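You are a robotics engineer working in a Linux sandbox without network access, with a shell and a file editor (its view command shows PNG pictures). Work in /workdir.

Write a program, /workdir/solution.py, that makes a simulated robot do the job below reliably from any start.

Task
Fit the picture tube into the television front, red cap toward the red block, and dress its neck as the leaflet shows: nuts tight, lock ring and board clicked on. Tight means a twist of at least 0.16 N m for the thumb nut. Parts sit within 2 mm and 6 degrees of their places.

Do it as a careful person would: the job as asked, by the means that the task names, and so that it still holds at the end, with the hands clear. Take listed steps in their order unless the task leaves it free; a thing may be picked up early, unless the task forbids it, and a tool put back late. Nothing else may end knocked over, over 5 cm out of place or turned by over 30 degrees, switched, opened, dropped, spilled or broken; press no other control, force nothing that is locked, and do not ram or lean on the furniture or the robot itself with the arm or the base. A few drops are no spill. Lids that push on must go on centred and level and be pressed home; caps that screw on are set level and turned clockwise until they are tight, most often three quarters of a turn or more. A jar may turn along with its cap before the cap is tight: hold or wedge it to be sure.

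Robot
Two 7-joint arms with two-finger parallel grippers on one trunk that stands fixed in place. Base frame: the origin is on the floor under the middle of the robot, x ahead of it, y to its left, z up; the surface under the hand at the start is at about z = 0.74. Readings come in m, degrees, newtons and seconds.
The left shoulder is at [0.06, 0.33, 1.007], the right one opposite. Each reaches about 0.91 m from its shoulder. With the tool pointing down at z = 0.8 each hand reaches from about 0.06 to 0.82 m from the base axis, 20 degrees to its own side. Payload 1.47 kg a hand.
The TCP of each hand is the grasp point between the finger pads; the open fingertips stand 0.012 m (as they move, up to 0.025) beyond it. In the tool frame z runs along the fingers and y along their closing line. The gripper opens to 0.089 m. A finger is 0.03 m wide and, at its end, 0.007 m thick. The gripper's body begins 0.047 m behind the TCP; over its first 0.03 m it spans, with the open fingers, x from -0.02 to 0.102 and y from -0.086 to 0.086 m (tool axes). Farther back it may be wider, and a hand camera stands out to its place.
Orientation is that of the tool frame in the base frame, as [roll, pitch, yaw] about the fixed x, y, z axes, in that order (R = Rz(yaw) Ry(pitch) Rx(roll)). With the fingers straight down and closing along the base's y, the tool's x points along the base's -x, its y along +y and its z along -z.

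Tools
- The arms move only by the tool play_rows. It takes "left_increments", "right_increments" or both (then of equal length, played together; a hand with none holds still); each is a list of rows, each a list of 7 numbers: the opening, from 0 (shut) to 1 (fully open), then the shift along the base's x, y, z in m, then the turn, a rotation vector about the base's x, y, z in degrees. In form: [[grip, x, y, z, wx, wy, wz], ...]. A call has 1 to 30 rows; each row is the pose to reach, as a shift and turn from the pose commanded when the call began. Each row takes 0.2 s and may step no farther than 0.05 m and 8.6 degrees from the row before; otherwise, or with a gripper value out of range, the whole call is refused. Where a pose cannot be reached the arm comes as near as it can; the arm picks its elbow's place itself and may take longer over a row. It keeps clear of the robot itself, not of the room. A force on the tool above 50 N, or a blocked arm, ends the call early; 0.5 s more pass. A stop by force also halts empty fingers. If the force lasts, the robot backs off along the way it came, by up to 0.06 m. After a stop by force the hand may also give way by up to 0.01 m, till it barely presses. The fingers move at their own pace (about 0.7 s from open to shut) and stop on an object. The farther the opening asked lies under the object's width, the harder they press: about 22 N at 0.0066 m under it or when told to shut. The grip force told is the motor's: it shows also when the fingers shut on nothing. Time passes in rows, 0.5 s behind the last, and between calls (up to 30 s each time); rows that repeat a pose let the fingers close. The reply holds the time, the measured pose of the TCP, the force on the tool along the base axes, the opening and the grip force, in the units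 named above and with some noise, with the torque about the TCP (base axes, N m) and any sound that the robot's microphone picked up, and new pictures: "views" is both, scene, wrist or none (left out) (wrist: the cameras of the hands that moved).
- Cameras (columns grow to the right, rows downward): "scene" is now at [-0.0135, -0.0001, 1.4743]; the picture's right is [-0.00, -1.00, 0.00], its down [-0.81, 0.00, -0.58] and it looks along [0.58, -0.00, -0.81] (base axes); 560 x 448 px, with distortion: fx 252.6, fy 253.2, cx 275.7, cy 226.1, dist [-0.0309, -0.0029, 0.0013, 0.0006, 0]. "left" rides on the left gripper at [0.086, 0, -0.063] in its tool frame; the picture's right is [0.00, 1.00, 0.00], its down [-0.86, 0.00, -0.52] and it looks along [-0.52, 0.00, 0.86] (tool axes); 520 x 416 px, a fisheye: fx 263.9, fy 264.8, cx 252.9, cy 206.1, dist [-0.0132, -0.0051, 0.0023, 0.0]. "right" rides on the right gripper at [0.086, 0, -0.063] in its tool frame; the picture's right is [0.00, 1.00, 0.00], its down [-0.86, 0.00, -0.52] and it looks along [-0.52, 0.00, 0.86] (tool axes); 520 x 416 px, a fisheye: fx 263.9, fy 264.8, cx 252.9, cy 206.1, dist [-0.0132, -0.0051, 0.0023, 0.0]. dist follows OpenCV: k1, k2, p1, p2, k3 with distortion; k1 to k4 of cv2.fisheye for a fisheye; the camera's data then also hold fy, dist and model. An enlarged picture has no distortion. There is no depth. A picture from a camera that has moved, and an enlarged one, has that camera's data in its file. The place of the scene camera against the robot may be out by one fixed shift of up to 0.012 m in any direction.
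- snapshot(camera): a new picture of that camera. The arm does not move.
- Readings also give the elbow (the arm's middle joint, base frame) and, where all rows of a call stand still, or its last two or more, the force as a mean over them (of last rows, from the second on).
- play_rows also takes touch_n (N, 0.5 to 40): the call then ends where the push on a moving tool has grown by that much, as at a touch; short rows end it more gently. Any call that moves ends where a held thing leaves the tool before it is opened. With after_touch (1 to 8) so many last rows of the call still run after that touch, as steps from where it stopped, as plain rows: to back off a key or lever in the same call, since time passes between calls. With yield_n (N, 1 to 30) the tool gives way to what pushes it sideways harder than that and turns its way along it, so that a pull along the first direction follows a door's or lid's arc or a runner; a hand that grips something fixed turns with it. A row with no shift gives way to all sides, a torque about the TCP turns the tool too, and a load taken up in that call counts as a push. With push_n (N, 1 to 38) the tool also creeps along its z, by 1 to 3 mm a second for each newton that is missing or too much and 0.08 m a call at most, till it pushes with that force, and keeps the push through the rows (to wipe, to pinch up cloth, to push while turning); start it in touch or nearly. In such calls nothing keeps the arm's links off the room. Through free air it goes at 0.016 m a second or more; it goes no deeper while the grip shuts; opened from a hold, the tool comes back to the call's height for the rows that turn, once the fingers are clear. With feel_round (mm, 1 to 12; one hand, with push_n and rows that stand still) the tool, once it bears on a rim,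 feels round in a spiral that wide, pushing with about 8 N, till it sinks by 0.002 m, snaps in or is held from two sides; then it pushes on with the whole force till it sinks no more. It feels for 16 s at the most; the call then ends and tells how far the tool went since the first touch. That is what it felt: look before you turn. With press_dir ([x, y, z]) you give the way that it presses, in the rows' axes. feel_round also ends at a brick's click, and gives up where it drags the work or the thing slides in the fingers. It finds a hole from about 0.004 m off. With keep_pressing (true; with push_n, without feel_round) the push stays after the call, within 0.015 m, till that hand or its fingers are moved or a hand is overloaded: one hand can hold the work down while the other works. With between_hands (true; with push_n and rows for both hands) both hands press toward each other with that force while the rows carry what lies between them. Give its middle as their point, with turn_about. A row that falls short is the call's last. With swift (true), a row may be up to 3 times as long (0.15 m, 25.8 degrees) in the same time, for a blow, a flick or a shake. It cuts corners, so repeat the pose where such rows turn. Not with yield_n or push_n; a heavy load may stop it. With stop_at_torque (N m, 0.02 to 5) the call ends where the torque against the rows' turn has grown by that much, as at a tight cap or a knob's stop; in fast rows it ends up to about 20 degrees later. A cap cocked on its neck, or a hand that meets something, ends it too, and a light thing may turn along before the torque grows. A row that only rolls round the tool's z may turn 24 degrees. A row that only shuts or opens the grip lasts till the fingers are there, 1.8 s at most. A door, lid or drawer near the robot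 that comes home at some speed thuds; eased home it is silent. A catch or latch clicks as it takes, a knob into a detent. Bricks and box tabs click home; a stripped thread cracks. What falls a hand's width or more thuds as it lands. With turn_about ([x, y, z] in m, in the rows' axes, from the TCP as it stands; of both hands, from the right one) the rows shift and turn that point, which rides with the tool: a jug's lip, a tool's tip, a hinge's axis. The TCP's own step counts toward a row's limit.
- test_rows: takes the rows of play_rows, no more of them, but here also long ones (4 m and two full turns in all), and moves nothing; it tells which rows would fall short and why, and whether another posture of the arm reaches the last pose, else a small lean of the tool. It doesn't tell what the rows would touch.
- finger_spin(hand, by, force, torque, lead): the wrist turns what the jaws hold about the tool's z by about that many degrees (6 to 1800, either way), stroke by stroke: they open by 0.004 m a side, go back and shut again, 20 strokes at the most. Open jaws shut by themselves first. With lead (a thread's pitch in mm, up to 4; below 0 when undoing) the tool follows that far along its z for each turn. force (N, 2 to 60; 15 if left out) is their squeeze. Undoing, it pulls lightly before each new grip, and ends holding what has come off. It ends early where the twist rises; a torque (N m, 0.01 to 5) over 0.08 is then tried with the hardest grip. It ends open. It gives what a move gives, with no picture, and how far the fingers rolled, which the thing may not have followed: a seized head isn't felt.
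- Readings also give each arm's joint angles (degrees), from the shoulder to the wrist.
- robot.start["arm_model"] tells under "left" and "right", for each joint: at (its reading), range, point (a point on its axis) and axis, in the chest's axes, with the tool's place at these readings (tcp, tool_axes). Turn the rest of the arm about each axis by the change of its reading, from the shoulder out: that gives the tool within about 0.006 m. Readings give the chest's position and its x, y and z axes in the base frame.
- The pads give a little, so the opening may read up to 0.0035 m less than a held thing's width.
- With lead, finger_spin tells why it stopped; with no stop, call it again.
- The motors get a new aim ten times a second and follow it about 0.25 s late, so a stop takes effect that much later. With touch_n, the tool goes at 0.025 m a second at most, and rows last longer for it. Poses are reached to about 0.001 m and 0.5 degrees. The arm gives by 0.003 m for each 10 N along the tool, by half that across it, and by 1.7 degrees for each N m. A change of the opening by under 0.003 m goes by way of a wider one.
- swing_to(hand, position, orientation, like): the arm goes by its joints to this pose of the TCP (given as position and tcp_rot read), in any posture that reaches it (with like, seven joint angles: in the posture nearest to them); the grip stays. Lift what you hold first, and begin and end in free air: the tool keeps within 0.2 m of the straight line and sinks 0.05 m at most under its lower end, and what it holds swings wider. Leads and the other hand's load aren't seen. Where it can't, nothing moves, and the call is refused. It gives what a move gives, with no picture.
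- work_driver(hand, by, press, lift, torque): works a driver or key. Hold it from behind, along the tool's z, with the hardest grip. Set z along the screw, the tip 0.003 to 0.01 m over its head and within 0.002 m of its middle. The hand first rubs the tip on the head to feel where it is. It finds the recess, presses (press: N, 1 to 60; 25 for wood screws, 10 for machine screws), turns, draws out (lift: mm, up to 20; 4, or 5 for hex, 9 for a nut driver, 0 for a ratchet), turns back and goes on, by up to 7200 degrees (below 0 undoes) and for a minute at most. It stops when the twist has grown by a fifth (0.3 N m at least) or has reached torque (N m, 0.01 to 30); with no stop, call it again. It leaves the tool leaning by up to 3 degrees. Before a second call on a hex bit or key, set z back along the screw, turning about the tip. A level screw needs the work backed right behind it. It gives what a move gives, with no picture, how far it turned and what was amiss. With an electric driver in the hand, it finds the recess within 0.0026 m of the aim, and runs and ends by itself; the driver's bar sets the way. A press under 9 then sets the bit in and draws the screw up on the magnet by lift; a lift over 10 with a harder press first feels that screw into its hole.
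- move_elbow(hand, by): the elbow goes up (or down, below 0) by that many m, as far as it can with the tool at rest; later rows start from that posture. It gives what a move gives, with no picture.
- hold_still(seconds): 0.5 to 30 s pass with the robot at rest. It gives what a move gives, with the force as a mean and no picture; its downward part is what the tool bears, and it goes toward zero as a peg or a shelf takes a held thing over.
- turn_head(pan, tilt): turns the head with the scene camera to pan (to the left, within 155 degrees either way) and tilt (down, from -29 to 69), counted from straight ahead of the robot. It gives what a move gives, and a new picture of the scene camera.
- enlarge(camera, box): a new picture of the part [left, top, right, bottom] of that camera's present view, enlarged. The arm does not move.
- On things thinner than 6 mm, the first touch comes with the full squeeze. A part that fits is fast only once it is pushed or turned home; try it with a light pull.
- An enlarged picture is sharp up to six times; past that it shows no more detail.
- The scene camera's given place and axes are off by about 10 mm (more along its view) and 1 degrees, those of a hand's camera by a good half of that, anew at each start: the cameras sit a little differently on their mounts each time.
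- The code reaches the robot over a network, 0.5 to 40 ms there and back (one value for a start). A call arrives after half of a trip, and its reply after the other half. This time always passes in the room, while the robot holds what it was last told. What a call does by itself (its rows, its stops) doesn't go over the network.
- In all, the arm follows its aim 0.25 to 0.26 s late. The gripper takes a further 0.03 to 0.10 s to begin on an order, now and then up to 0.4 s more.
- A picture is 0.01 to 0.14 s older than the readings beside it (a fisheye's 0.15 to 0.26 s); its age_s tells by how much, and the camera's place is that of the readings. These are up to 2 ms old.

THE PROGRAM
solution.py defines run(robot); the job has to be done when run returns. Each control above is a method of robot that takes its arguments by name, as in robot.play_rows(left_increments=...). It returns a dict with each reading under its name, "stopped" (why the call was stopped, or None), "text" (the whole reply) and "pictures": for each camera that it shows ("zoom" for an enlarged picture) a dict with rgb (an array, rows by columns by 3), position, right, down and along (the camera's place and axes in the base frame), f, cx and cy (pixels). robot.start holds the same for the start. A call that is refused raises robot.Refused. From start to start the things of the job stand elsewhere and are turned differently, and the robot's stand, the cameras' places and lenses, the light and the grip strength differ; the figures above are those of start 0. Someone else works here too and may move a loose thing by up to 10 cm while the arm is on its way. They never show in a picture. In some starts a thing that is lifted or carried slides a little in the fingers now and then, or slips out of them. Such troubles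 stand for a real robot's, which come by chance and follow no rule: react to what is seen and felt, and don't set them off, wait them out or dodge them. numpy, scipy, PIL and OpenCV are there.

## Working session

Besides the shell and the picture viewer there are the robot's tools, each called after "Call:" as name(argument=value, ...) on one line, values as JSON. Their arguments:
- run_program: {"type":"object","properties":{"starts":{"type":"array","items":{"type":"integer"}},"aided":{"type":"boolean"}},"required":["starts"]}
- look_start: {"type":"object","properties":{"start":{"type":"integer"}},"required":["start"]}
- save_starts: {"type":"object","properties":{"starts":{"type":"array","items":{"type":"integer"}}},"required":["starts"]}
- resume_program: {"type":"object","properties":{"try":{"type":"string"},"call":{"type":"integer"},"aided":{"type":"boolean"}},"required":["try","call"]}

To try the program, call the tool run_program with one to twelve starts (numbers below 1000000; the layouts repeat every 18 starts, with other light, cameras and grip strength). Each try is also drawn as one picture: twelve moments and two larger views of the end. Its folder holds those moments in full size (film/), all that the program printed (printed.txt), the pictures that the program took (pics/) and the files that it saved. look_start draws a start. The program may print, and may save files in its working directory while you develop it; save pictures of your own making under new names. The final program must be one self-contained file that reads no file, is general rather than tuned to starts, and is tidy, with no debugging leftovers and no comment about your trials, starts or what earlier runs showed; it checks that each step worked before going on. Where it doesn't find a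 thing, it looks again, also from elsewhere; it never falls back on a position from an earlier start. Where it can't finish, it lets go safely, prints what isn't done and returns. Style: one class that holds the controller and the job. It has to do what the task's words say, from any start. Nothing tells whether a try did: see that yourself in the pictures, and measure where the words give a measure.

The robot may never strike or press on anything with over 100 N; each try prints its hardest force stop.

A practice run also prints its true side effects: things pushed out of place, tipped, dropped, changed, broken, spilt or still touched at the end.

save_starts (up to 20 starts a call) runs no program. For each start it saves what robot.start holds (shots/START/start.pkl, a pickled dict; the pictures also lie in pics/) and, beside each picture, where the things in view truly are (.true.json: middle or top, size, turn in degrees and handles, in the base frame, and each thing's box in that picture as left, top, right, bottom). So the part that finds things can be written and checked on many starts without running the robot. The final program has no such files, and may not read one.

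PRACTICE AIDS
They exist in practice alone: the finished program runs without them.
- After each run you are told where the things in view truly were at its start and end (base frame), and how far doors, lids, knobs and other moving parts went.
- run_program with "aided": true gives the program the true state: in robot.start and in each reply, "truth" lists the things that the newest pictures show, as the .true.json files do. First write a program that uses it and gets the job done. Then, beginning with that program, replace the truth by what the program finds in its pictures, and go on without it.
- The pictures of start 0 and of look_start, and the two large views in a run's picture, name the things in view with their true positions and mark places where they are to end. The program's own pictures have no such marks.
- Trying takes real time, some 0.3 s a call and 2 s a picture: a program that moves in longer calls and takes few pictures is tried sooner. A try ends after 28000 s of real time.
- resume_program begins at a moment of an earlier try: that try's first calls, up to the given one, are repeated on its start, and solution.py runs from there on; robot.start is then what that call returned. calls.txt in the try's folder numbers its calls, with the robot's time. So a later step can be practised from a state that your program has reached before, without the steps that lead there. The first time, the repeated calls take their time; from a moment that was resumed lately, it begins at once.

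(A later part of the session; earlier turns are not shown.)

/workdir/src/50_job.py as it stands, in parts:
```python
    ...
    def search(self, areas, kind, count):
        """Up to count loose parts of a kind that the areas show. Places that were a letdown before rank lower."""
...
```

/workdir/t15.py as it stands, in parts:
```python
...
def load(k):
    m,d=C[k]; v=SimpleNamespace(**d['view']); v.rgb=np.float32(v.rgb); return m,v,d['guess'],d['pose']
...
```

```bash
cd /workdir; for r in 024_start0; do echo $r; grep -v "television front sc\|load change\|^ *[0-9.]* plan" runs/$r/log.txt | sed -n '/INVERTED/,$p' | sed -e 's/ kept / k/; s/ free / f/' | cut -c1-210; done
```

```text
024_start0
 398.6 INVERTED?
 404.8   search thumb nut 1.74 336 264 | 1.59 338 202 | 1.57 335 323 | 1.14 333 346
 404.8   search yoke 1.38 518 -195 | 0.70 454 126
 404.8   search spacer 1.82 444 -196
 404.8   search lock ring 1.08 397 -392 | 1.02 333 261 | 1.01 194 357 | 0.80 407 -222
 404.8 ===== thumb nut (82.0, 66.0, 32)
 415.9   see#26 thumb nut sc 1.70 k(-3.90 -0.35 0.00 y0.2 t0.0) 1.00 f(0.17 -0.37 0.71 y0.1 t0.2) 1.00  @ 332.5 262.5 747.1 y15.2 t0.0
 429.9   see#27 thumb nut sc 1.62 k(0.19 -0.22 -0.00 y0.4 t0.0) 0.99 f(0.09 -0.06 0.27 y-0.0 t0.5) 0.99  @ 389.2 138.8 792.4 y56.1 t0.2
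 435.8   insert thumb nut left 2.10 drop 0.0 clicked False F [-0.1, 0.4, 0.1]
 437.5   see#29 thumb nut sc 1.65 k(0.04 -0.01 0.00 y-0.1 t0.0) 0.99 f(0.08 -0.03 0.21 y0.0 t0.5) 0.99  @ 388.5 137.3 791.7 y55.9 t0.4
 443.9   insert thumb nut left -0.10 drop 0.0 clicked False F [0.4, -0.4, -1.8]
 446.8   see#31 thumb nut sc 1.53 k(-1.35 2.95 0.00 y18.5 t0.0) 0.26 f(0.42 -3.17 5.15 y11.6 t0.2) 0.95 FREE @ 387.9 139.2 779.3 y85.9 t0.2
 446.8   PLACED (0.06 0.07 5.15 y30.1 t0.2)
 446.8 ===== thumb nut (-82.0, -66.0, 32)
 450.2   see#32 thumb nut sc 1.38 k(5.98 1.49 0.00 y8.3 t0.0) 0.32 f(-4.50 0.98 -8.48 y-1.6 t0.5) 0.63 FREE @ 339.2 203.5 738.7 y6.7 t0.5
 469.9   TRI#33 thumb nut 0.98 339.1 202.0 768.3 y170.7 t6.3 slant 174 low 0.0
 469.9   righting ('right', 'cost 20.3', '337.5 211.5 775.0 y100.0 t15.0', 'tw 37', 'w 22.8', 'end -62') 0.7s
 497.1   set_down w 21.2
 512.3   set down at 388.7 203.5 747.1 y-30.0 t0.0 tw -90 tilt 62 [103.5, 66.1, -42.7, 70.3, -21.0, 73.6, 115.4]
 537.6   TRI#36 thumb nut 0.93 374.4 210.5 757.9 y58.3 t89.6 slant 90 low -0.7
 537.6   righting ('left', 'cost 8.8', '390.8 200.5 776.2 y-30.0 t30.0', 'tw -9', 'w 23.1', 'end -60') 0.4s
 557.2   set_down w 21.1
 571.0   set down at 364.7 203.7 747.1 y-120.0 t0.0 tw -101 tilt 60 [131.7, -24.9, -139.7, 132.3, 31.6, 71.9, -147.3]
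 586.4   TRI#39 thumb nut 0.96 363.0 203.2 748.2 y113.1 t7.8 slant 8 low 0.0
 593.6   see#42 thumb nut sc 1.83 k(-1.08 -2.67 0.00 y13.8 t0.0) 1.00 f(0.09 0.60 -0.86 y-0.0 t0.2) 1.00  @ 365.9 203.3 748.2 y126.9 t0.0
 596.6   see#43 thumb nut sc 1.90 k(-0.62 0.88 0.00 y0.3 t0.0) 0.98 f(0.41 0.24 -0.57 y-0.1 t0.3) 1.00  @ 365.6 202.2 748.2 y127.2 t0.0
 613.7   see#44 thumb nut sc 0.79 k(0.16 0.08 -0.00 y4.5 t0.0) 0.96 f(1.04 0.43 -0.99 y1.5 t0.3) 0.96  @ 509.6 -35.3 792.1 y120.4 t0.3
 620.0   insert thumb nut left 0.94 drop 0.0 clicked False F [-0.2, -1.7, -0.6]
 622.9   see#46 thumb nut sc 1.58 k(3.27 2.72 0.00 y17.5 t0.0) 0.28 f(-3.44 -0.36 5.23 y14.4 t0.2) 0.96 FREE @ 507.1 -34.0 779.4 y147.7 t0.2
 622.9   PLACED (0.10 1.34 5.23 y32.0 t0.2)
 622.9 ===== thumb nut (-82.0, 66.0, 32)
 630.4   see#47 thumb nut sc 1.71 k(-3.11 -0.92 0.00 y1.9 t0.0) 0.99 f(-0.05 -0.18 0.38 y0.1 t0.2) 0.99  @ 331.8 321.0 747.1 y16.9 t0.0
 633.0   see#48 thumb nut sc 1.75 k(0.03 -0.07 0.00 y-0.1 t0.0) 1.00 f(-0.13 -0.14 0.35 y0.1 t0.2) 1.00  @ 331.9 321.0 747.1 y16.8 t0.0
 648.3   see#49 thumb nut sc 1.44 k(0.34 0.36 -0.00 y8.8 t0.1) 0.90 f(-0.47 -0.53 0.65 y-0.1 t0.1) 0.90  @ 375.5 -23.2 792.2 y4.5 t0.4
 655.2   insert thumb nut left -1.20 drop 0.0 clicked False F [-0.5, 1.6, -0.7]
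 658.1   see#51 thumb nut sc 1.42 k(2.70 2.88 0.00 y-0.4 t0.0) 0.28 f(-2.76 -3.25 5.13 y0.2 t0.1) 0.85 FREE @ 374.8 -24.8 779.3 y-4.7 t0.1
 658.1   PLACED (-0.08 -0.35 5.13 y-0.1 t0.1)
 658.1 ===== thumb nut (82.0, -66.0, 32)
 666.9   see#52 thumb nut sc 1.27 k(3.51 -2.90 0.00 y-2.1 t0.0) 0.29 f(1.41 2.00 -0.66 y2.7 t9.7) 0.34 FREE @ 338.0 346.0 746.5 y15.7 t9.7
 686.3   TRI#53 thumb nut 0.95 331.9 332.5 758.4 y174.0 t89.3 slant 91 low -0.2
 686.3   righting ('left', 'cost 4.1', '335.1 356.4 776.2 y80.0 t30.0', 'tw 75', 'w 23.1', 'end -61') 0.1s
 703.4   set_down w 21.1
 715.7   set down at 313.4 329.6 747.1 y90.0 t0.0 tw 94 tilt 61 [133.1, 79.9, -77.1, 149.5, 31.8, 68.6, 96.2]
 736.3   TRI#56 thumb nut 0.96 312.7 331.2 748.5 y65.3 t3.4 slant 3 low 0.9
 743.1   see#59 thumb nut sc 1.81 k(0.34 -0.69 0.00 y1.6 t0.0) 0.99 f(-0.69 0.48 -1.25 y0.0 t0.2) 1.00  @ 313.5 331.2 748.5 y66.9 t0.0
 757.9   see#60 thumb nut sc 1.41 k(0.26 -0.27 -0.00 y-6.8 t0.0) 0.70 f(-0.37 0.60 -1.06 y-1.3 t1.4) 0.97 FREE @ 519.7 129.4 790.3 y47.5 t1.4
 764.6   insert thumb nut left -0.21 drop 0.0 clicked False F [-1.4, -0.3, 0.8]
 767.5   see#62 thumb nut sc 1.49 k(-0.58 0.95 0.00 y-2.2 t0.0) 0.25 f(0.98 -0.89 4.77 y2.2 t0.1) 0.88 FREE @ 519.0 129.3 778.9 y55.5 t0.1
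 767.5   PLACED (0.36 0.03 4.77 y-0.0 t0.1)
 779.5 neck [[0.15, 1.12, 0.0], [0.32, 1.2, 0.0]]
 779.5 ===== coil (0, 0, 34)
 789.8   see#65 coil sc 1.73 k(-2.99 -4.33 0.00 y-2.1 t0.0) 0.85 f(0.00 -0.01 0.10 y0.0 t0.3) 0.86  @ 565.4 -336.1 746.9 y-153.3 t0.0
 809.3   see#66 coil sc 1.11 k(-0.46 0.26 0.00 y-0.6 t0.0) 0.85 f(-0.04 0.11 0.24 y-0.0 t0.2) 0.93  @ 564.9 -337.0 781.8 y-153.8 t0.4
 820.9   see#67 coil sc 0.97 k(-0.06 0.24 -0.00 y0.3 t0.0) 0.84 f(0.01 0.20 0.27 y-0.3 t0.2) 0.88  @ 444.9 52.0 947.3 y85.6 t0.2
 845.1   insert coil left 0.30 drop 0.0 clicked False F [-0.2, 0.1, 0.1]
 850.0   see#69 coil sc 1.52 k(0.20 0.17 0.00 y0.0 t0.0) 0.76 f(-0.02 -0.02 0.12 y-0.0 t0.3) 0.82  @ 446.3 52.8 781.1 y85.7 t0.0
 850.0   PLACED (0.20 0.17 0.00 y0.0 t0.0)
 850.0 ===== yoke (0, 0, 78)
 858.4   see#70 yoke sc 0.54 k(-14.75 -8.26 0.00 y-0.0 t0.0) 0.19 f(1.53 6.93 -9.60 y-0.6 t23.4) 0.24 FREE @ 519.4 -181.5 737.5 y-101.4 t23.4
 878.8   TRI#71 yoke 0.97 513.2 -155.0 774.7 y-170.3 t82.5 slant 98 low -0.4
 878.8   righting ('right', 'cost 4.9', '515.4 -221.5 780.8 y-90.0 t30.0', 'tw -103', 'w 29.1', 'end -62') 0.1s
 905.9   set_down w 28.2
 920.1   set down at 513.4 -145.8 747.1 y-30.0 t0.0 tw -53 tilt 62 [144.3, -31.0, -92.6, 137.6, -97.6, 86.9, 135.1]
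 936.5   TRI#74 yoke 0.99 510.9 -143.4 747.0 y-81.6 t0.5 slant 0 low -0.1
 944.7   see#77 yoke sc 1.12 k(-0.17 0.12 0.00 y0.0 t0.0) 0.91 f(-0.25 0.07 0.45 y0.0 t0.0) 0.91  @ 511.0 -143.3 747.0 y-81.6 t0.0
 963.9   see#78 yoke sc 0.90 k(-0.23 0.22 -0.00 y-0.0 t0.0) 0.60 f(-0.19 -0.22 0.47 y0.0 t0.4) 0.74  @ 447.4 52.4 947.1 y-64.4 t0.1
 982.3   insert yoke left -0.27 drop 0.0 clicked False F [0.3, -1.1, 5.4]
 986.6   see#80 yoke sc 1.06 k(-0.46 -0.20 0.00 y-0.0 t0.0) 0.77 f(-0.08 -0.09 0.33 y0.0 t0.2) 0.82  @ 445.4 52.7 825.1 y-64.4 t0.0
 986.6   PLACED (-0.46 -0.20 0.00 y-0.0 t0.0)
 986.6 ===== purple ring (0, 0, 118)
 993.9   see#81 purple ring sc 1.61 k(13.53 5.63 0.00 y-1.0 t0.0) 0.29 f(-1.54 -0.09 -1.31 y0.7 t13.8) 0.95 FREE @ 425.5 -286.3 753.6 y0.2 t13.8
1012.3   TRI#82 purple ring 0.96 425.3 -286.6 753.7 y-179.7 t14.2 slant 14 low -0.0
1012.3   righting ('right', 'cost 5.9', '430.1 -284.9 773.9 y20.0 t15.0', 'tw 13', 'w 40.9', 'end 1') 2.5s
1032.8   set_down w 37.9
1042.6   set down at 488.7 -295.7 747.1 y0.0 t0.0 tw -4 tilt 1 [105.5, -69.2, -90.5, 129.3, -73.2, 77.3, 52.4]
1060.1   TRI#85 purple ring 0.97 488.7 -296.3 747.5 y158.6 t1.0 slant 1 low 0.0
1069.7   see#88 purple ring sc 1.76 k(-0.57 0.05 0.00 y-0.4 t0.0) 0.89 f(0.40 0.03 -0.52 y-0.0 t0.2) 0.88  @ 489.2 -296.5 747.5 y158.2 t0.0
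1089.1   see#89 purple ring sc 1.50 k(0.07 0.03 0.00 y0.2 t0.0) 0.90 f(0.21 0.02 -0.22 y-0.0 t0.2) 0.90  @ 446.4 51.6 946.1 y-94.7 t0.2
1102.3   insert purple ring left -0.54 drop 5.5 clicked False F [0.0, -0.5, -0.4]
1106.0   see#91 purple ring sc 0.99 k(0.45 -0.98 0.00 y-0.0 t0.0) 0.61 f(-0.01 0.11 0.10 y0.6 t6.0) 0.71 FREE @ 445.1 52.3 865.2 y-93.8 t6.0
1106.0   PLACED (0.45 -0.87 0.10 y0.5 t6.0)
1109.6   see#93 purple ring sc 0.96 k(-0.17 -0.53 0.00 y-0.1 t0.0) 0.92 f(0.55 -0.30 -0.90 y0.1 t1.5) 0.62  @ 445.1 53.0 865.1 y-94.4 t0.0
1109.6   PLACED (-0.17 -0.53 0.00 y-0.1 t0.0)
1109.6 ===== purple ring (0, 0, 121)
1117.1   see#94 purple ring sc 1.81 k(-0.37 1.28 0.00 y0.6 t0.0) 0.95 f(0.06 0.00 0.10 y-0.0 t0.2) 0.94  @ 337.5 -222.6 754.9 y0.6 t0.0
1136.5   see#95 purple ring sc 1.41 k(-1.54 -0.27 0.00 y-4.9 t0.0) 0.47 f(1.77 0.40 2.31 y0.1 t0.4) 0.83 FREE @ 444.3 53.1 948.5 y80.7 t0.2
1150.5   insert purple ring left -1.04 drop 7.3 clicked False F [-0.3, 0.1, -0.1]
1154.0   see#97 purple ring sc 0.94 k(-0.73 -0.35 0.00 y-1.1 t0.0) 0.49 f(0.26 0.26 4.28 y-0.7 t16.7) 0.66 FREE @ 445.7 52.2 872.4 y83.9 t16.7
1154.0   PLACED (-0.46 -0.09 4.28 y-1.7 t16.7)
1158.3   see#99 purple ring sc 0.93 k(-0.84 0.07 0.00 y-1.9 t0.0) 0.47 f(-0.51 0.13 1.33 y1.2 t8.2) 0.56 FREE @ 445.5 51.4 869.5 y85.0 t8.2
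1158.3   PLACED (-1.35 0.22 1.33 y-0.7 t8.2)
1401.7   !! right n23  at 444.2 53.7 1046.9 y84.9 t8.2 err [144.2 523.7 -23.1] F [0.2, 0.1, -1.4] M [-0.01, -0.03, 0.02] w 57.5 J7 -9  the arm fell short the arm fell short ['right hand out of reach, approached
1401.7 end; cpu 146
```

```bash
cd /workdir && awk '$1>1125 && $1<1200' runs/024_start0/moves.txt | cut -c1-230; tail -5 runs/024_start0/moves.txt | cut -c1-230; awk '$1>1117 && $1<1200' runs/024_start0/log.txt | cut -c1-200; tail -2 runs/024_start0/log.txt; python off2.py 390 024_start0:88-99
```

```text
1126.3 right n1  at 337.1 -223.7 774.8 y0.6 t0.3 err [-0.4 -1.1 -0.7] F [-0.4, 0.0, 0.8] M [0.0, 0.0, -0.02] w 45.6 J7 73  
1128.2 right n3  at 337.1 -223.7 774.9 y0.6 t0.3 err [-0.4 -1.1 -0.6] F [-0.8, 0.2, 0.5] M [-0.01, 0.01, 0.02] w 40.6 J7 73  
1130.7 right n10  at 337.6 -223.8 810.2 y0.6 t0.3 err [ 0.1 -1.2 -0.3] F [0.3, -0.7, -0.3] M [0.01, -0.02, -0.03] w 40.6 J7 71  
1136.5 right n26  at 444.3 52.5 966.2 y85.5 t0.2 err [-1.3  0.1  0.1] F [0.8, 0.3, -0.2] M [-0.02, -0.01, 0.01] w 40.6 J7 -4  
1140.7 right n3  at 444.8 51.2 963.4 y90.3 t0.6 err [-0.9 -0.8 -0.4] F [-1.3, 0.4, -0.4] M [-0.01, -0.01, 0.0] w 40.6 J7 -9  
1142.4 right n6  at 445.4 51.5 956.9 y90.3 t0.6 err [-0.3 -0.5  0.1] F [-0.6, -0.2, -0.4] M [-0.02, 0.02, -0.01] w 40.6 J7 -9  
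1150.5 right n35 {'touch_n': 4.0} at 445.9 52.0 892.1 y90.7 t0.6 err [ 0.2  0.  -1. ] F [-0.3, 0.1, -0.1] M [-0.02, 0.02, -0.02] w 40.6 J7 -8  
1151.4 right n1  at 445.9 51.9 892.2 y90.7 t0.6 err [ 0.2 -0.1 -0.9] F [-0.3, 0.6, -1.1] M [-0.02, 0.01, -0.01] w 56.9 J7 -8  
1154.0 right n10  at 446.2 51.4 967.4 y90.7 t0.6 err [ 0.5 -0.6 -0.9] F [-0.8, 0.5, -0.8] M [0.02, 0.01, -0.02] w 56.9 J7 -10  
1158.3 right n10  at 445.8 52.7 967.0 y50.5 t0.5 err [ 0.  -0.  -1.3] F [-0.6, -1.1, 0.0] M [0.0, 0.01, 0.01] w 56.9 J7 28  
1163.8 right n12  at 444.9 54.1 970.7 y85.1 t8.3 err [ 0.  -0.2 -0.3] F [-0.1, -0.7, -1.6] M [-0.04, 0.01, -0.01] w 56.9 J7 -5  
1164.8 right n2  at 444.8 54.1 970.6 y85.1 t8.3 err [-0.1 -0.2 -0.4] F [-0.1, -0.3, 0.3] M [-0.03, -0.02, 0.01] w 56.9 J7 -5  
1168.5 right n16 {'touch_n': 8.0} at 444.6 53.7 904.2 y85.1 t8.3 err [-0.3 -0.6 -1.5] F [0.1, 0.1, 0.5] M [-0.01, 0.01, 0.01] w 56.6 J7 -2  
1171.3 right n11 {'touch_n': 4.0} at 445.0 54.8 897.2 y85.0 t8.4 err [0.1 0.5 1. ] F [-0.6, 0.4, 0.3] M [0.01, 0.03, 0.04] w 56.6 J7 -1  
1173.0 right n3  at 444.6 55.2 897.8 y85.1 t8.1 err [-0.3  0.9  1.6] F [0.0, -0.4, 1.8] M [0.0, 0.13, 0.0] w 27.7 J7 -2  
1174.1 right n1  at 444.5 55.1 896.4 y85.0 t8.1 err [-0.4  0.8  0.2] F [0.3, 1.0, -0.2] M [0.01, -0.01, 0.04] w 45.9 J7 -1  
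1175.5 right n3  at 444.7 55.3 897.9 y85.1 t7.8 err [-0.2  1.   1.7] F [-0.7, 2.1, 0.6] M [0.09, 0.13, 0.03] w 27.7 J7 -1  
1176.4 right n1  at 444.5 54.3 896.7 y85.1 t8.3 err [-0.4  0.   0.5] F [-0.1, -0.1, -0.8] M [0.01, 0.01, 0.02] w 57.2 J7 -2  
1178.9 right n10  at 446.1 55.1 973.1 y85.1 t8.3 err [1.2 0.8 2.1] F [0.7, 0.6, 0.3] M [-0.05, 0.0, -0.03] w 57.2 J7 -5  
1180.5 right n5  at 446.1 55.2 973.0 y85.1 t8.2 err [1.2 0.9 2. ] F [-0.3, 0.1, 0.8] M [0.03, 0.0, 0.02] w 57.2 J7 -5  
1181.5 right n2  at 446.1 55.2 973.0 y85.1 t8.2 err [1.2 0.9 2. ] F [0.2, -0.5, 0.8] M [-0.01, -0.02, 0.04] w 57.2 J7 -5  
1185.2 right n16 {'touch_n': 8.0} at 444.6 54.7 906.0 y85.1 t8.2 err [-0.3  0.4  0.3] F [0.2, -0.3, 0.0] M [-0.03, 0.03, 0.01] w 57.2 J7 -2  
1188.2 right n12 {'touch_n': 4.0} at 445.1 54.2 896.3 y85.1 t8.2 err [ 0.2 -0.1  0.1] F [0.5, 0.4, -0.6] M [0.02, 0.01, -0.03] w 57.2 J7 -2  
1189.9 right n3  at 444.7 54.6 897.8 y85.1 t8.0 err [-0.2  0.3  1.6] F [-0.9, 0.7, 2.5] M [0.04, 0.08, 0.0] w 27.5 J7 -2  
1190.8 right n1  at 445.3 54.2 896.3 y85.1 t8.0 err [ 0.4 -0.1  0.1] F [0.3, 0.6, -0.5] M [-0.05, -0.01, 0.01] w 45.8 J7 -2  
1192.4 right n3  at 445.1 54.5 897.7 y85.2 t7.8 err [0.2 0.2 1.5] F [0.3, 0.7, 2.4] M [0.06, 0.05, 0.01] w 27.5 J7 -2  
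1193.3 right n1  at 445.2 54.1 896.1 y85.1 t8.3 err [ 0.3 -0.2 -0.1] F [-1.2, 0.0, -0.1] M [-0.01, -0.03, 0.04] w 57.1 J7 -2  
1195.8 right n10  at 444.3 54.0 971.7 y85.1 t8.3 err [-0.6 -0.3  0.7] F [-0.2, 0.7, 1.0] M [0.0, 0.03, 0.01] w 57.1 J7 -4  
1197.5 right n5  at 444.3 54.0 971.6 y85.1 t8.3 err [-0.6 -0.3  0.6] F [0.5, 0.0, 0.2] M [-0.02, 0.01, 0.04] w 57.1 J7 -4  
1198.4 right n2  at 444.3 54.0 971.6 y85.1 t8.3 err [-0.6 -0.3  0.6] F [-0.3, 0.1, 0.2] M [0.03, -0.02, 0.0] w 57.1 J7 -4  
1395.0 right n1  at 444.1 53.8 895.8 y85.0 t8.2 err [-0.8 -0.5 -0.4] F [-1.1, 0.5, 0.6] M [-0.02, -0.01, 0.0] w 46.0 J7 -1  
1396.7 right n3  at 444.2 54.9 897.7 y85.0 t8.3 err [-0.7  0.6  1.5] F [-0.5, -0.9, 3.1] M [0.03, 0.17, 0.04] w 27.8 J7 -2  
1397.8 right n1  at 444.2 54.7 895.8 y85.0 t8.3 err [-0.7  0.4 -0.4] F [0.2, 0.4, -0.8] M [0.02, 0.02, 0.0] w 57.5 J7 -1  
1400.3 right n10  at 445.2 54.5 971.6 y85.0 t8.3 err [0.3 0.2 0.6] F [0.3, -0.1, 0.0] M [-0.01, 0.01, -0.01] w 57.5 J7 -5  
1401.7 right n23  at 444.2 53.7 1046.9 y84.9 t8.2 err [144.2 523.7 -23.1] F [0.2, 0.1, -1.4] M [-0.01, -0.03, 0.02] w 57.5 J7 -9  the arm fell short
1117.1   see#94 purple ring sc 1.81 kept (-0.37 1.28 0.00 y0.6 t0.0) 0.95 free (0.06 0.00 0.10 y-0.0 t0.2) 0.94  @ 337.5 -222.6 754.9 y0.6 t0.0
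1117.1 plan purple ring right cost 5.22 tw -21>41 lean 0  0.1s
1136.5   see#95 purple ring sc 1.41 kept (-1.54 -0.27 0.00 y-4.9 t0.0) 0.47 free (1.77 0.40 2.31 y0.1 t0.4) 0.83 FREE @ 444.3 53.1 948.5 y80.7 t0.2
1136.5   load change (0.25 -0.02 2.31 y-4.8 t0.4) w 40.6 F 21.6
1136.5   see#96 television front sc 0.00 kept (-0.12 -0.04 0.00 y-0.0 t0.0) 0.88 free (0.00 -0.00 0.00 y0.0 t0.0) 0.88 FREE @ 446.8 52.3 747.1 y85.7 t0.0
1150.5   insert purple ring left -1.04 drop 7.3 clicked False F [-0.3, 0.1, -0.1]
1154.0   see#97 purple ring sc 0.94 kept (-0.73 -0.35 0.00 y-1.1 t0.0) 0.49 free (0.26 0.26 4.28 y-0.7 t16.7) 0.66 FREE @ 445.7 52.2 872.4 y83.9 t16.7
1154.0   PLACED (-0.46 -0.09 4.28 y-1.7 t16.7)
1158.3   see#98 television front sc 0.00 kept (0.15 -0.19 0.00 y0.0 t0.0) 0.89 free (0.00 0.00 0.00 y0.0 t0.0) 0.89 FREE @ 447.0 52.4 747.1 y85.7 t0.0
1158.3   see#99 purple ring sc 0.93 kept (-0.84 0.07 0.00 y-1.9 t0.0) 0.47 free (-0.51 0.13 1.33 y1.2 t8.2) 0.56 FREE @ 445.5 51.4 869.5 y85.0 t8.2
1158.3   PLACED (-1.35 0.22 1.33 y-0.7 t8.2)
1158.3 plan purple ring right cost 7.50 tw 40>41 lean 0  0.1s
1178.9 plan purple ring right cost 7.43 tw 40>41 lean 0  0.1s
1195.8 plan purple ring right cost 7.43 tw 40>41 lean 0  0.1s
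1401.7   !! right n23  at 444.2 53.7 1046.9 y84.9 t8.2 err [144.2 523.7 -23.1] F [0.2, 0.1, -1.4] M [-0.01, -0.03, 0.02] w 57.5 J7 -9  the arm fell short the arm fell short ['right hand out of reach, approached as far as the arm can: row 4 (row 4: joint 1 at its end (1 is at the shoulder); short by 0.012 m and 0.0 degrees)']
1401.7 end; cpu 146
```

View /workdir/pics/m.png

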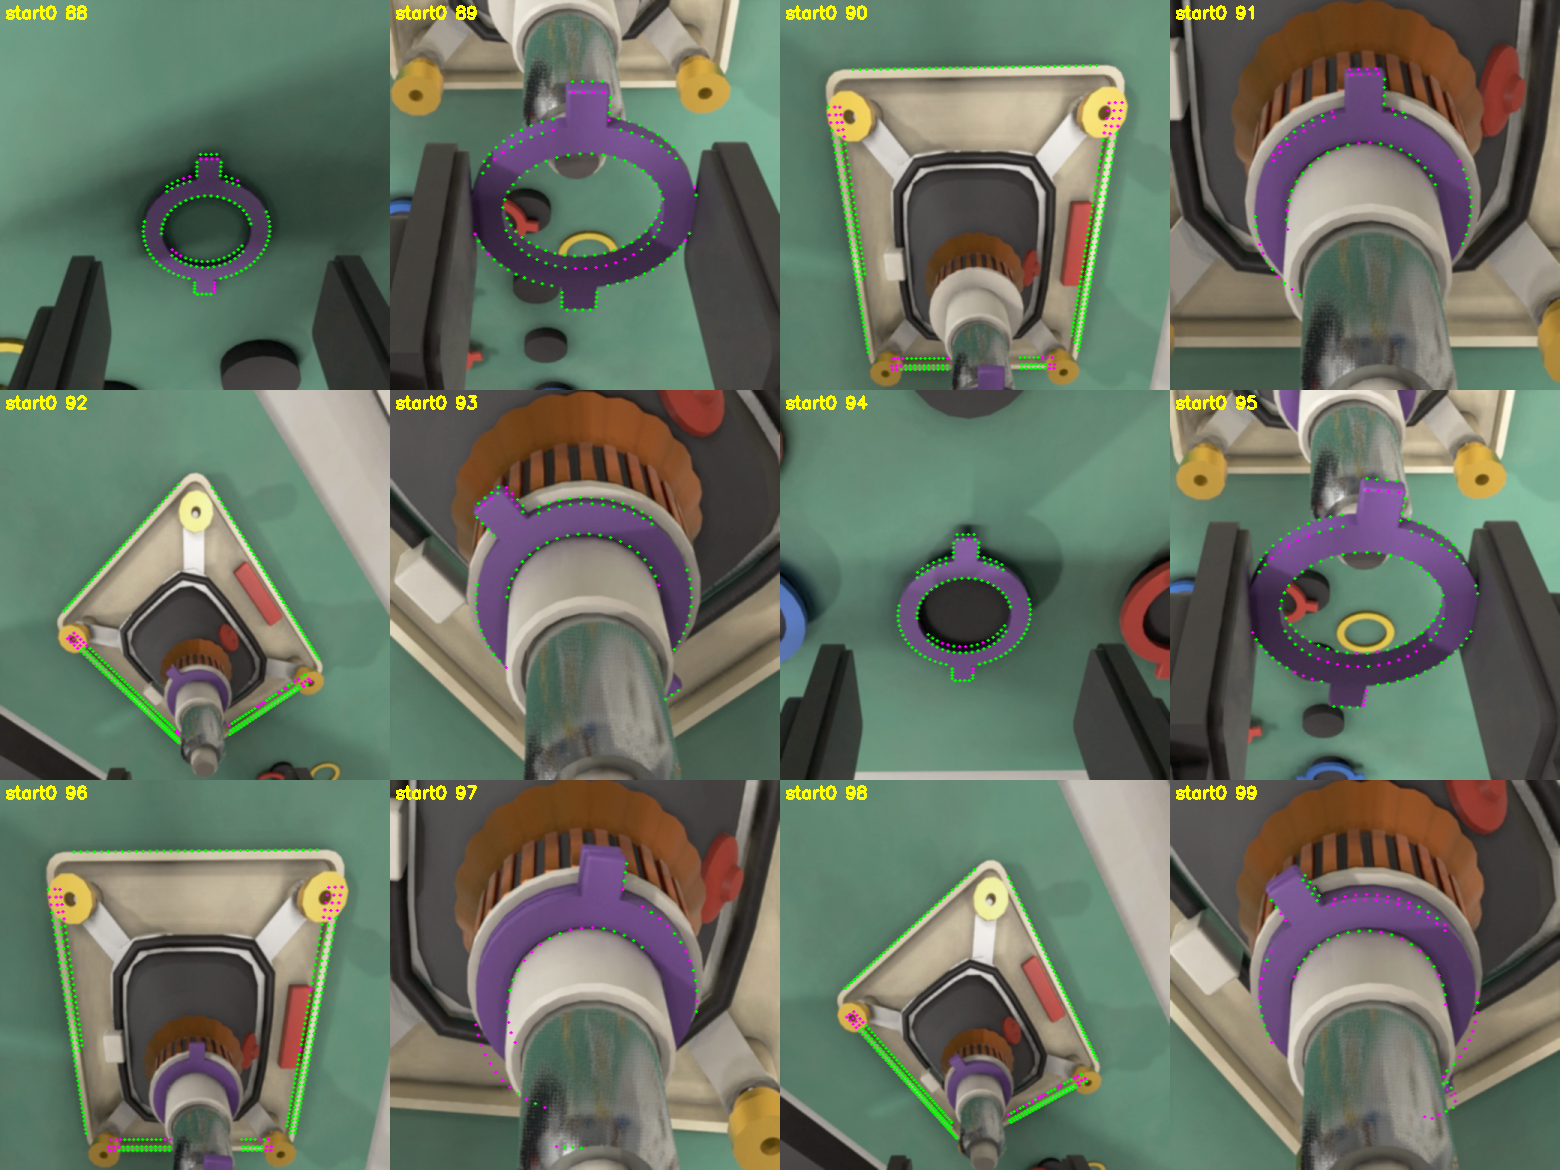

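```bash
cd /workdir && python - <<'EOF'
import glob,re
n=0
for f in sorted(glob.glob('runs/0[12][0-9]_*/log.txt')):
    L=open(f).read().split('\n'); last=None
    for l in L:
        if 'see#' in l and 'television' not in l: last=l
        m=re.search(r'PLACED \((\S+) (\S+) (\S+) y(\S+) t(\S+)\)',l)
        if 'PLACED' in l and last and 'nut' not in last and 'lock' not in last and 'board' not in last:
            n+=1
            if not m or abs(float(m[3]))>1.2 or abs(float(m[4]))>3.5 or float(m[5])>3.5 or (float(m[1])**2+float(m[2])**2)>2.2: print(f[5:-8],re.sub(r' @.*','',last).strip(),'' if m else 'NONE')
print(n)
EOF
grep -v "television front sc\|load change\|^ *[0-9.]* plan" runs/024_start17/log.txt | sed -n '/INVERTED/,$p' | grep -v "see#\|PLACED\|insert" | cut -c1-200; grep -c . runs/024_start17/log.txt; grep '!!' runs/024_start17/log.txt | cut -c1-250
```

```text
018_start21 1353.7   see#85 red ring sc 0.95 kept (-0.10 0.08 0.00 y-4.7 t0.0) 0.72 free (-0.11 0.00 -0.21 y-0.0 t0.1) 0.70 
020_start43 878.4   see#45 coil sc 1.58 kept (-0.22 2.81 0.00 y0.8 t0.0) 0.70 free (-0.00 0.06 0.41 y-0.0 t0.4) 0.81 
020_start43 882.9   see#47 coil sc 1.63 kept (0.27 2.62 0.00 y0.8 t0.0) 0.86 free (-0.20 0.12 0.55 y-0.1 t0.2) 0.88 
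020_start43 952.1   see#52 coil sc 1.56 kept (-0.08 -1.53 0.00 y0.3 t0.0) 0.83 free (-0.00 0.07 0.19 y-0.0 t0.2) 0.78 
020_start43 1095.9   see#64 purple ring sc 0.95 kept (0.46 0.22 0.00 y5.1 t0.0) 0.54 free (-0.78 0.10 -0.53 y15.1 t5.2) 0.56 
020_start46 150.2   see#16 picture tube sc 1.16 kept (1.39 -0.68 0.00 y-0.1 t0.0) 0.94 free (0.02 -0.08 -0.27 y0.0 t0.1) 0.93 
021_start48 973.6   see#53 purple ring sc 0.96 kept (-0.47 -0.01 0.00 y-0.4 t0.0) 0.53 free (0.45 -0.12 0.69 y0.9 t5.9) 0.72 FREE 
021_start51 982.7   see#56 purple ring sc 0.87 kept (-1.04 -0.19 0.00 y-0.1 t0.0) 0.56 free (-0.47 -0.03 -0.81 y0.2 t1.2) 0.61 FREE 
021_start51 987.1   see#58 purple ring sc 1.10 kept (-1.00 0.65 0.00 y-1.3 t0.0) 0.46 free (-0.39 0.43 -0.99 y3.1 t1.9) 0.56 FREE 
022_start6 159.7   see#16 picture tube sc 1.09 kept (-0.19 -1.53 0.00 y0.1 t0.0) 0.95 free (0.01 -0.15 -0.55 y0.0 t0.2) 0.95 
024_start0 1106.0   see#91 purple ring sc 0.99 kept (0.45 -0.98 0.00 y-0.0 t0.0) 0.61 free (-0.01 0.11 0.10 y0.6 t6.0) 0.71 FREE 
024_start0 1154.0   see#97 purple ring sc 0.94 kept (-0.73 -0.35 0.00 y-1.1 t0.0) 0.49 free (0.26 0.26 4.28 y-0.7 t16.7) 0.66 FREE 
024_start0 1158.3   see#99 purple ring sc 0.93 kept (-0.84 0.07 0.00 y-1.9 t0.0) 0.47 free (-0.51 0.13 1.33 y1.2 t8.2) 0.56 FREE 
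024_start17 1138.9   see#92 purple ring sc 0.96 kept (-0.75 -0.23 0.00 y0.1 t0.0) 0.65 free (2.31 0.08 6.04 y-1.4 t2.8) 0.71 FREE 
88
 354.8 INVERTED?
 361.8   search thumb nut 1.74 377 466 | 1.72 377 526 | 1.54 346 358 | 1.48 359 423
 361.8   search yoke 1.21 571 -3 | 0.68 499 85
 361.8   search spacer 1.59 479 -80
 361.8   search lock ring 1.33 384 -232 | 1.03 752 185 | 1.01 226 622 | 0.40 459 -88
 361.8 ===== thumb nut (82.0, 66.0, 32)
 399.4 ===== thumb nut (-82.0, -66.0, 32)
 431.4 ===== thumb nut (-82.0, 66.0, 32)
 454.7   TRI#35 thumb nut 0.97 350.6 357.6 767.8 y-110.0 t5.4 slant 175 low 0.2
 454.7   righting ('left', 'cost 20.5', '359.4 354.3 774.5 y-20.0 t15.0', 'tw -25', 'w 22.3', 'end -62') 0.6s
 475.7   set_down w 22.8
 489.9   set down at 351.5 356.6 746.6 y90.0 t0.0 tw 88 tilt 62 [70.5, 14.1, -36.7, 145.6, -43.4, 71.0, 154.8]
 510.2   TRI#38 thumb nut 0.95 355.0 339.5 757.7 y170.2 t87.5 slant 92 low -1.0
 510.2   righting ('left', 'cost 4.4', '358.4 364.4 775.7 y80.0 t30.0', 'tw 73', 'w 23.2', 'end -62') 0.2s
 527.1   set_down w 21.1
 539.0   set down at 352.5 330.9 746.6 y90.0 t0.0 tw 93 tilt 62 [100.0, 28.5, -61.7, 143.6, -26.6, 64.5, 143.0]
 559.5   TRI#41 thumb nut 0.95 352.5 330.7 747.2 y-62.2 t2.7 slant 3 low 0.3
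 590.2 ===== thumb nut (82.0, -66.0, 32)
 616.0   TRI#49 thumb nut 0.97 364.4 420.8 767.6 y105.3 t5.4 slant 175 low 0.0
 616.0   righting ('left', 'cost 20.5', '372.6 416.1 774.5 y-30.0 t15.0', 'tw -45', 'w 22.7', 'end -62') 0.6s
 637.8   set_down w 22.9
 652.3   set down at 352.5 432.2 746.6 y90.0 t0.0 tw 73 tilt 62 [123.4, -34.4, -102.0, 149.5, -75.7, 99.9, 168.5]
 672.3   TRI#52 thumb nut 0.95 354.5 415.3 758.6 y178.8 t86.7 slant 93 low -0.4
 672.3   righting ('left', 'cost 4.2', '355.1 439.4 775.7 y90.0 t30.0', 'tw 70', 'w 23.1', 'end -62') 0.1s
 689.4   set_down w 21.1
 705.0   set down at 352.4 409.0 746.6 y-60.0 t0.0 tw -79 tilt 62 [27.3, -95.1, -106.6, 151.4, -46.9, 62.0, -78.2]
 720.6   TRI#55 thumb nut 0.97 354.8 407.4 748.0 y-90.9 t7.1 slant 7 low 0.5
 764.1 neck [[0.12, -0.42, 0.0], [0.13, -0.36, 0.0]]
 764.1 ===== coil (0, 0, 34)
 793.6   set_down w 18.3
 810.0   set down at 326.0 282.8 746.6 y180.0 t0.0 tw 26 tilt 0 [62.1, 36.6, 2.7, 89.1, -1.6, 54.6, -25.1]
 878.1 ===== yoke (0, 0, 78)
 908.7   TRI#72 yoke 0.97 592.3 -8.1 774.2 y-101.0 t79.6 slant 100 low -1.7
 908.7   righting ('right', 'cost 6.0', '527.4 4.0 777.4 y170.0 t30.0', 'tw 134', 'w 28.6', 'end -62') 0.3s
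 927.0   set_down w 27.6
 942.2   set down at 602.5 -18.4 746.6 y90.0 t0.0 tw 62 tilt 62 [-36.6, 43.9, 59.0, 108.0, 40.4, 39.8, -111.2]
 961.9   TRI#75 yoke 1.00 602.1 -17.7 746.3 y-8.1 t0.4 slant 0 low -0.2
1020.0 ===== purple ring (0, 0, 118)
1050.1   TRI#83 purple ring 0.94 393.8 -78.1 753.2 y-2.4 t16.0 slant 16 low 0.0
1050.1   righting ('right', 'cost 6.1', '398.2 -75.6 773.4 y30.0 t15.0', 'tw -7', 'w 40.9', 'end -1') 3.2s
1071.4   set_down w 40.4
1081.2   set down at 327.3 -118.6 746.6 y0.0 t0.0 tw -38 tilt 1 [-41.4, -44.5, 84.3, 150.5, 59.5, 53.1, -4.3]
1097.8   TRI#86 purple ring 0.97 325.7 -118.9 747.1 y147.2 t1.2 slant 1 low 0.1
1142.4 ===== purple ring (0, 0, 121)
1183.0 ===== red ring (0, 0, 124)
1207.8   TRI#100 red ring 0.96 364.9 -164.5 752.9 y-3.0 t14.6 slant 15 low 0.0
1207.8   righting ('right', 'cost 5.3', '360.1 -167.3 773.8 y30.0 t15.0', 'tw 2', 'w 40.9', 'end -0') 4.0s
1231.4   set_down w 39.7
1241.0   set down at 325.8 -193.6 746.6 y0.0 t0.0 tw -27 tilt 0 [-18.6, -21.4, 51.3, 162.1, 29.9, 34.9, 5.7]
1258.1   TRI#103 red ring 0.98 326.3 -195.0 746.9 y151.0 t0.9 slant 1 low -0.0
1303.6 ===== red ring (0, 0, 127)
1344.6 ===== blue ring (0, 0, 130)
1385.9 ===== blue ring (0, 0, 133)
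1427.5 ===== spacer (0, 0, 136)
1452.5   TRI#123 spacer 0.99 473.0 -77.5 752.7 y-92.6 t18.5 slant 19 low -0.0
1452.5   righting ('right', 'cost 6.3', '477.5 -74.9 773.6 y30.0 t15.0', 'tw -1', 'w 39.0', 'end -3') 2.9s
1474.1   set_down w 38.6
1483.1   set down at 527.3 -68.2 746.6 y30.0 t0.0 tw 1 tilt 3 [-24.2, 40.7, 59.3, 113.3, -46.7, 49.9, 30.0]
1500.8   TRI#126 spacer 1.00 526.8 -68.2 747.2 y-126.8 t1.7 slant 2 low 0.0
1541.5 ===== lock ring (0, 0, 140)
1581.1 ===== board (0, 0, 180)
1587.8   !! right n27  at 349.3 -309.8 1067.8 y15.6 t0.2 err [ 49.3 160.2  -2.2] F [-0.2, -0.8, -1.2] M [0.0, -0.04, 0.01] w 53.7 J7 28  stopped in row 21 (right hand): the arm was blocked (forearm on
1618.4   !! left n17 {'touch_n': 16.0} at 507.7 169.9 968.1 y0.2 t0.3 err [0.4 0.1 7.4] F [0.3, 0.3, 0.3] M [0.06, 0.05, -0.01] w 26.0 J7 19 snap stopped in row 17 (left hand): the force on the tool c
1627.9   !! right n11  at 344.2 -325.4 1069.8 y14.4 t0.3 err [ 44.2 144.6  -0.2] F [-1.1, -0.1, -0.6] M [0.0, -0.02, 0.0] w 53.7 J7 25  stopped in row 5 (right hand): the arm was blocked; the commande
1627.9 end; cpu 196
297
 282.5   !! left n1  at 363.0 -164.2 870.6 y-0.1 t0.2 err [-0.7 -0.1  0.6] F [0.1, -0.2, -0.3] M [-0.01, -0.03, -0.01] w 56.5 J7 46 thud   []
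 307.6   !! left n1  at 472.1 -77.7 929.5 y30.1 t0.2 err [ 1.2  0.6 -0.7] F [-0.2, 0.7, -0.2] M [-0.01, -0.02, -0.04] w 55.3 J7 60 thud   []
1587.8   !! right n27  at 349.3 -309.8 1067.8 y15.6 t0.2 err [ 49.3 160.2  -2.2] F [-0.2, -0.8, -1.2] M [0.0, -0.04, 0.01] w 53.7 J7 28  stopped in row 21 (right hand): the arm was blocked (forearm on something outside); the commanded pose is now  st
1618.4   !! left n17 {'touch_n': 16.0} at 507.7 169.9 968.1 y0.2 t0.3 err [0.4 0.1 7.4] F [0.3, 0.3, 0.3] M [0.06, 0.05, -0.01] w 26.0 J7 19 snap stopped in row 17 (left hand): the force on the tool changed by as much as was asked; the commanded pose
1627.9   !! right n11  at 344.2 -325.4 1069.8 y14.4 t0.3 err [ 44.2 144.6  -0.2] F [-1.1, -0.1, -0.6] M [0.0, -0.02, 0.0] w 53.7 J7 25  stopped in row 5 (right hand): the arm was blocked; the commanded pose is now the measured one stopped in row 5 (r
```

View /workdir/runs/024_start17/film.png

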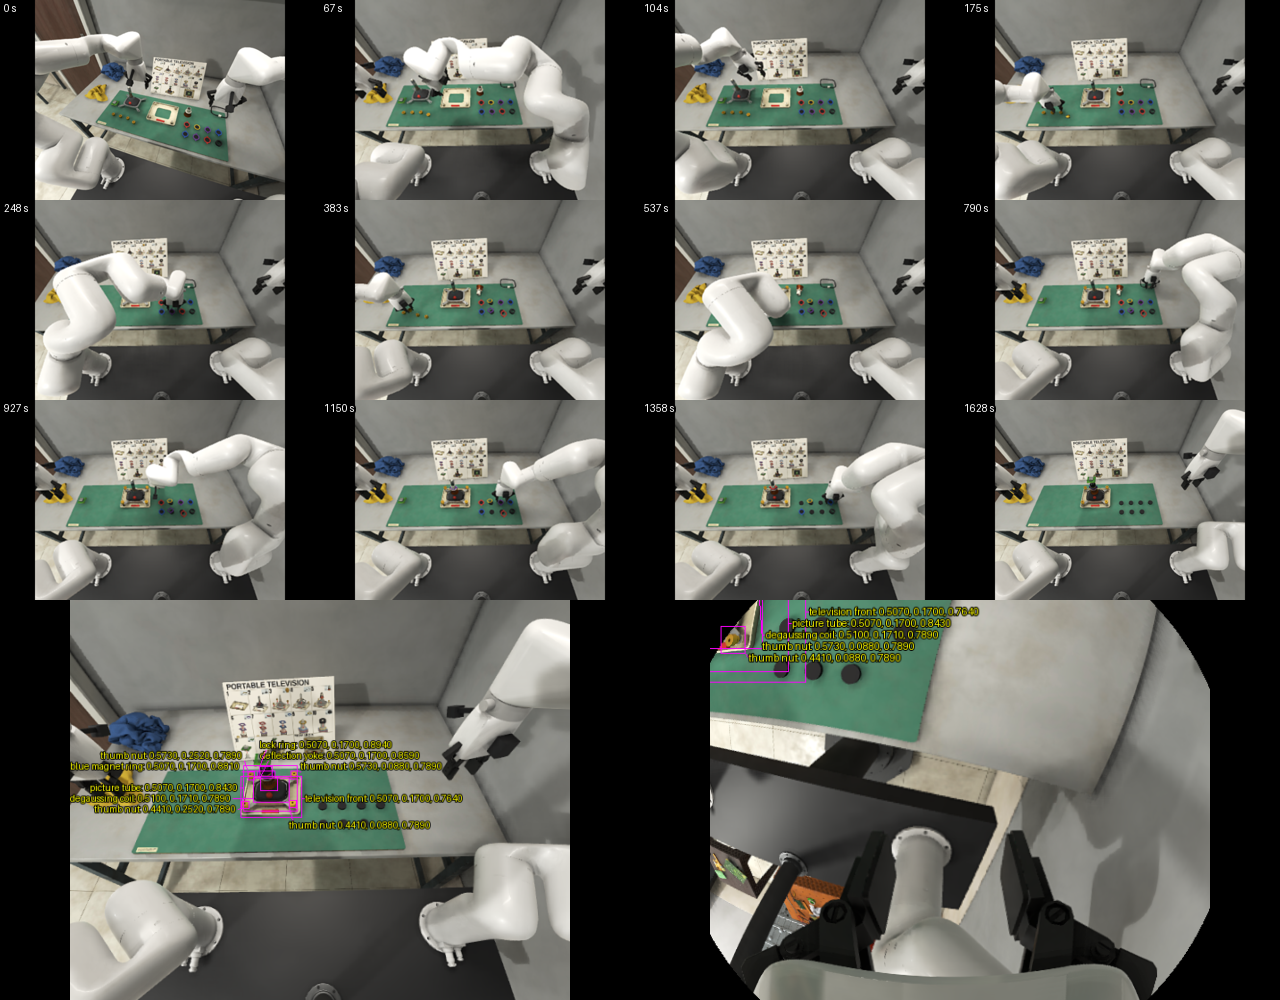

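```bash
cd /workdir && ls runs/024_start17 runs/024_start17/film | head -40; tail -3 runs/024_start17/calls.txt | cut -c1-400; python - <<'EOF'
import pickle,glob,numpy as np
for f in sorted(glob.glob('shots/*/start.pkl'))[:18]:
    s=pickle.load(open(f,'rb')); print(f,s['left_joint angles'],s['right_joint angles'])
for h in('left','right'):
  m=s['arm_model'][h]; print(m)
EOF
```

```text
runs/024_start17:
calls.txt
drop_top.jpg
film
film.png
log.txt
moves.txt
pics
printed.txt
solution.py
top_14.jpg
top_361.jpg
tri.pkl
views.pkl

runs/024_start17/film:
00_0s.png
01_67s.png
02_104s.png
03_175s.png
04_248s.png
05_383s.png
06_537s.png
07_790s.png
08_927s.png
09_1150s.png
10_1358s.png
11_1628s.png
664 1621.3 s enlarge
665 1625.7 s play_rows
666 1627.9 s play_rows
shots/0/start.pkl [28.7, -3.8, 2.3, 108.8, 0.2, 75.1, -149.0] [73.5, -45.3, -39.5, 122.1, -27.1, 95.2, -139.2]
shots/1/start.pkl [19.2, 1.5, 9.5, 106.9, -0.3, 71.6, -151.2] [74.3, -43.5, -40.2, 121.3, -26.5, 94.0, -139.2]
shots/10/start.pkl [40.8, -8.8, -12.1, 114.0, -1.9, 74.6, -150.6] [80.2, -31.3, -45.5, 116.6, -21.8, 86.7, -139.5]
shots/11/start.pkl [20.0, 1.5, 8.8, 97.0, -0.2, 81.6, -151.1] [76.2, -27.5, -65.4, 119.9, -25.9, 74.0, -158.9]
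shots/12/start.pkl [60.8, -21.4, -21.9, 119.5, -7.9, 80.5, -138.4] [80.4, -30.7, -48.7, 125.0, -23.2, 77.5, -138.7]
shots/13/start.pkl [53.2, -30.6, -42.5, 130.3, -20.9, 74.3, -159.1] [35.9, -10.1, 3.7, 114.0, 0.7, 76.1, -140.6]
shots/14/start.pkl [51.8, -9.6, -22.4, 115.7, -3.8, 73.2, -149.3] [75.2, -41.0, -43.1, 125.3, -26.7, 87.4, -138.7]
shots/15/start.pkl [60.7, -20.4, -21.7, 119.3, -7.5, 79.9, -138.3] [76.4, -38.0, -43.8, 123.5, -25.3, 86.2, -138.9]
shots/16/start.pkl [37.5, -23.5, -16.8, 128.6, -6.9, 74.0, -156.1] [54.6, -9.6, -25.0, 116.1, -4.2, 72.6, -148.8]
shots/17/start.pkl [73.5, -29.3, -58.8, 120.2, -25.4, 77.3, -155.7] [83.4, -17.7, -50.8, 118.8, -14.2, 73.1, -141.8]
shots/2/start.pkl [61.4, -27.5, -23.2, 120.1, -10.5, 85.6, -138.6] [79.9, -35.0, -44.3, 116.4, -23.6, 90.2, -138.9]
shots/3/start.pkl [35.9, -9.6, 4.1, 112.5, 0.8, 76.9, -140.3] [56.7, -44.3, -31.5, 126.0, -21.5, 93.4, -148.3]
shots/4/start.pkl [83.5, -35.2, -50.5, 125.8, -26.9, 79.5, -136.0] [46.1, -14.1, -7.5, 113.9, -1.8, 80.1, -140.8]
shots/5/start.pkl [73.9, -28.0, -60.9, 119.2, -25.0, 76.6, -157.7] [56.0, -11.4, -26.4, 112.8, -5.2, 77.4, -148.8]
shots/6/start.pkl [39.6, -15.2, -14.1, 117.4, -3.8, 77.4, -153.2] [107.3, -37.6, -86.6, 101.0, -37.9, 83.3, -153.2]
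shots/7/start.pkl [39.8, -10.2, -12.9, 122.8, -2.5, 67.2, -151.9] [-64.7, -38.4, 51.1, 125.1, 29.2, 82.4, 155.3]
shots/8/start.pkl [52.6, -26.2, -16.8, 120.0, -7.4, 85.3, -141.9] [47.8, -16.5, -9.9, 113.6, -2.8, 82.6, -141.4]
shots/9/start.pkl [40.2, -8.8, 0.3, 105.6, 0.0, 83.2, -139.5] [64.1, -39.5, -41.5, 127.1, -25.0, 85.1, -148.0]
{'at': [40.16, -8.81, 0.35, 105.64, 0.05, 83.17, -139.5], 'range': [[-175.0, 175.0], [-116.0, 118.0], [-175.0, 175.0], [-3.0, 181.0], [-175.0, 175.0], [-95.0, 178.0], [-175.0, 175.0]], 'point': [[0.06, 0.33, 0.0], [0.06, 0.33, 0.0], [0.0257, 0.3589, 0.2895], [0.0652, 0.3252, 0.2976], [0.3307, 0.0983, 0.3338], [0.3307, 0.0983, 0.3338], [0.3885, 0.049, 0.2368]], 'axis': [[0.0, 0.0, -1.0], [0.6449, 0.7643, 0.0], [0.117, -0.0987, -0.9882], [0.6495, 0.7604, 0.0009], [-0.7551, 0.6448, 0.1189], [0.6494, 0.7605, 0.0001], [0.0, -0.0001, 1.0]], 'slides': [False, False, False, False, False, False, False], 'tcp': [0.3885, 0.049, 0.087], 'tool_axes': [[-1.0, 0.0, 0.0], [0.0, 1.0, 0.0001], [0.0, 0.0001, -1.0]]}
{'at': [64.1, -39.49, -41.53, 127.08, -25.04, 85.1, -147.97], 'range': [[-175.0, 175.0], [-116.0, 118.0], [-175.0, 175.0], [-3.0, 181.0], [-175.0, 175.0], [-95.0, 178.0], [-175.0, 175.0]], 'point': [[0.06, -0.33, 0.0], [0.06, -0.33, 0.0], [-0.0214, -0.4976, 0.2261], [0.0232, -0.4855, 0.2511], [0.3349, -0.3291, 0.2918], [0.3349, -0.3291, 0.2918], [0.3994, -0.2888, 0.1948]], 'axis': [[0.0, 0.0, 1.0], [-0.8995, 0.4368, 0.0], [-0.2778, -0.572, 0.7718], [-0.4499, 0.7873, 0.4216], [0.8446, 0.5285, -0.0855], [-0.5304, 0.8477, -0.0002], [0.0001, -0.0002, -1.0]], 'slides': [False, False, False, False, False, False, False], 'tcp': [0.3994, -0.2889, 0.045], 'tool_axes': [[-1.0, -0.0001, -0.0001], [-0.0001, 1.0, -0.0002], [0.0001, -0.0002, -1.0]]}
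```

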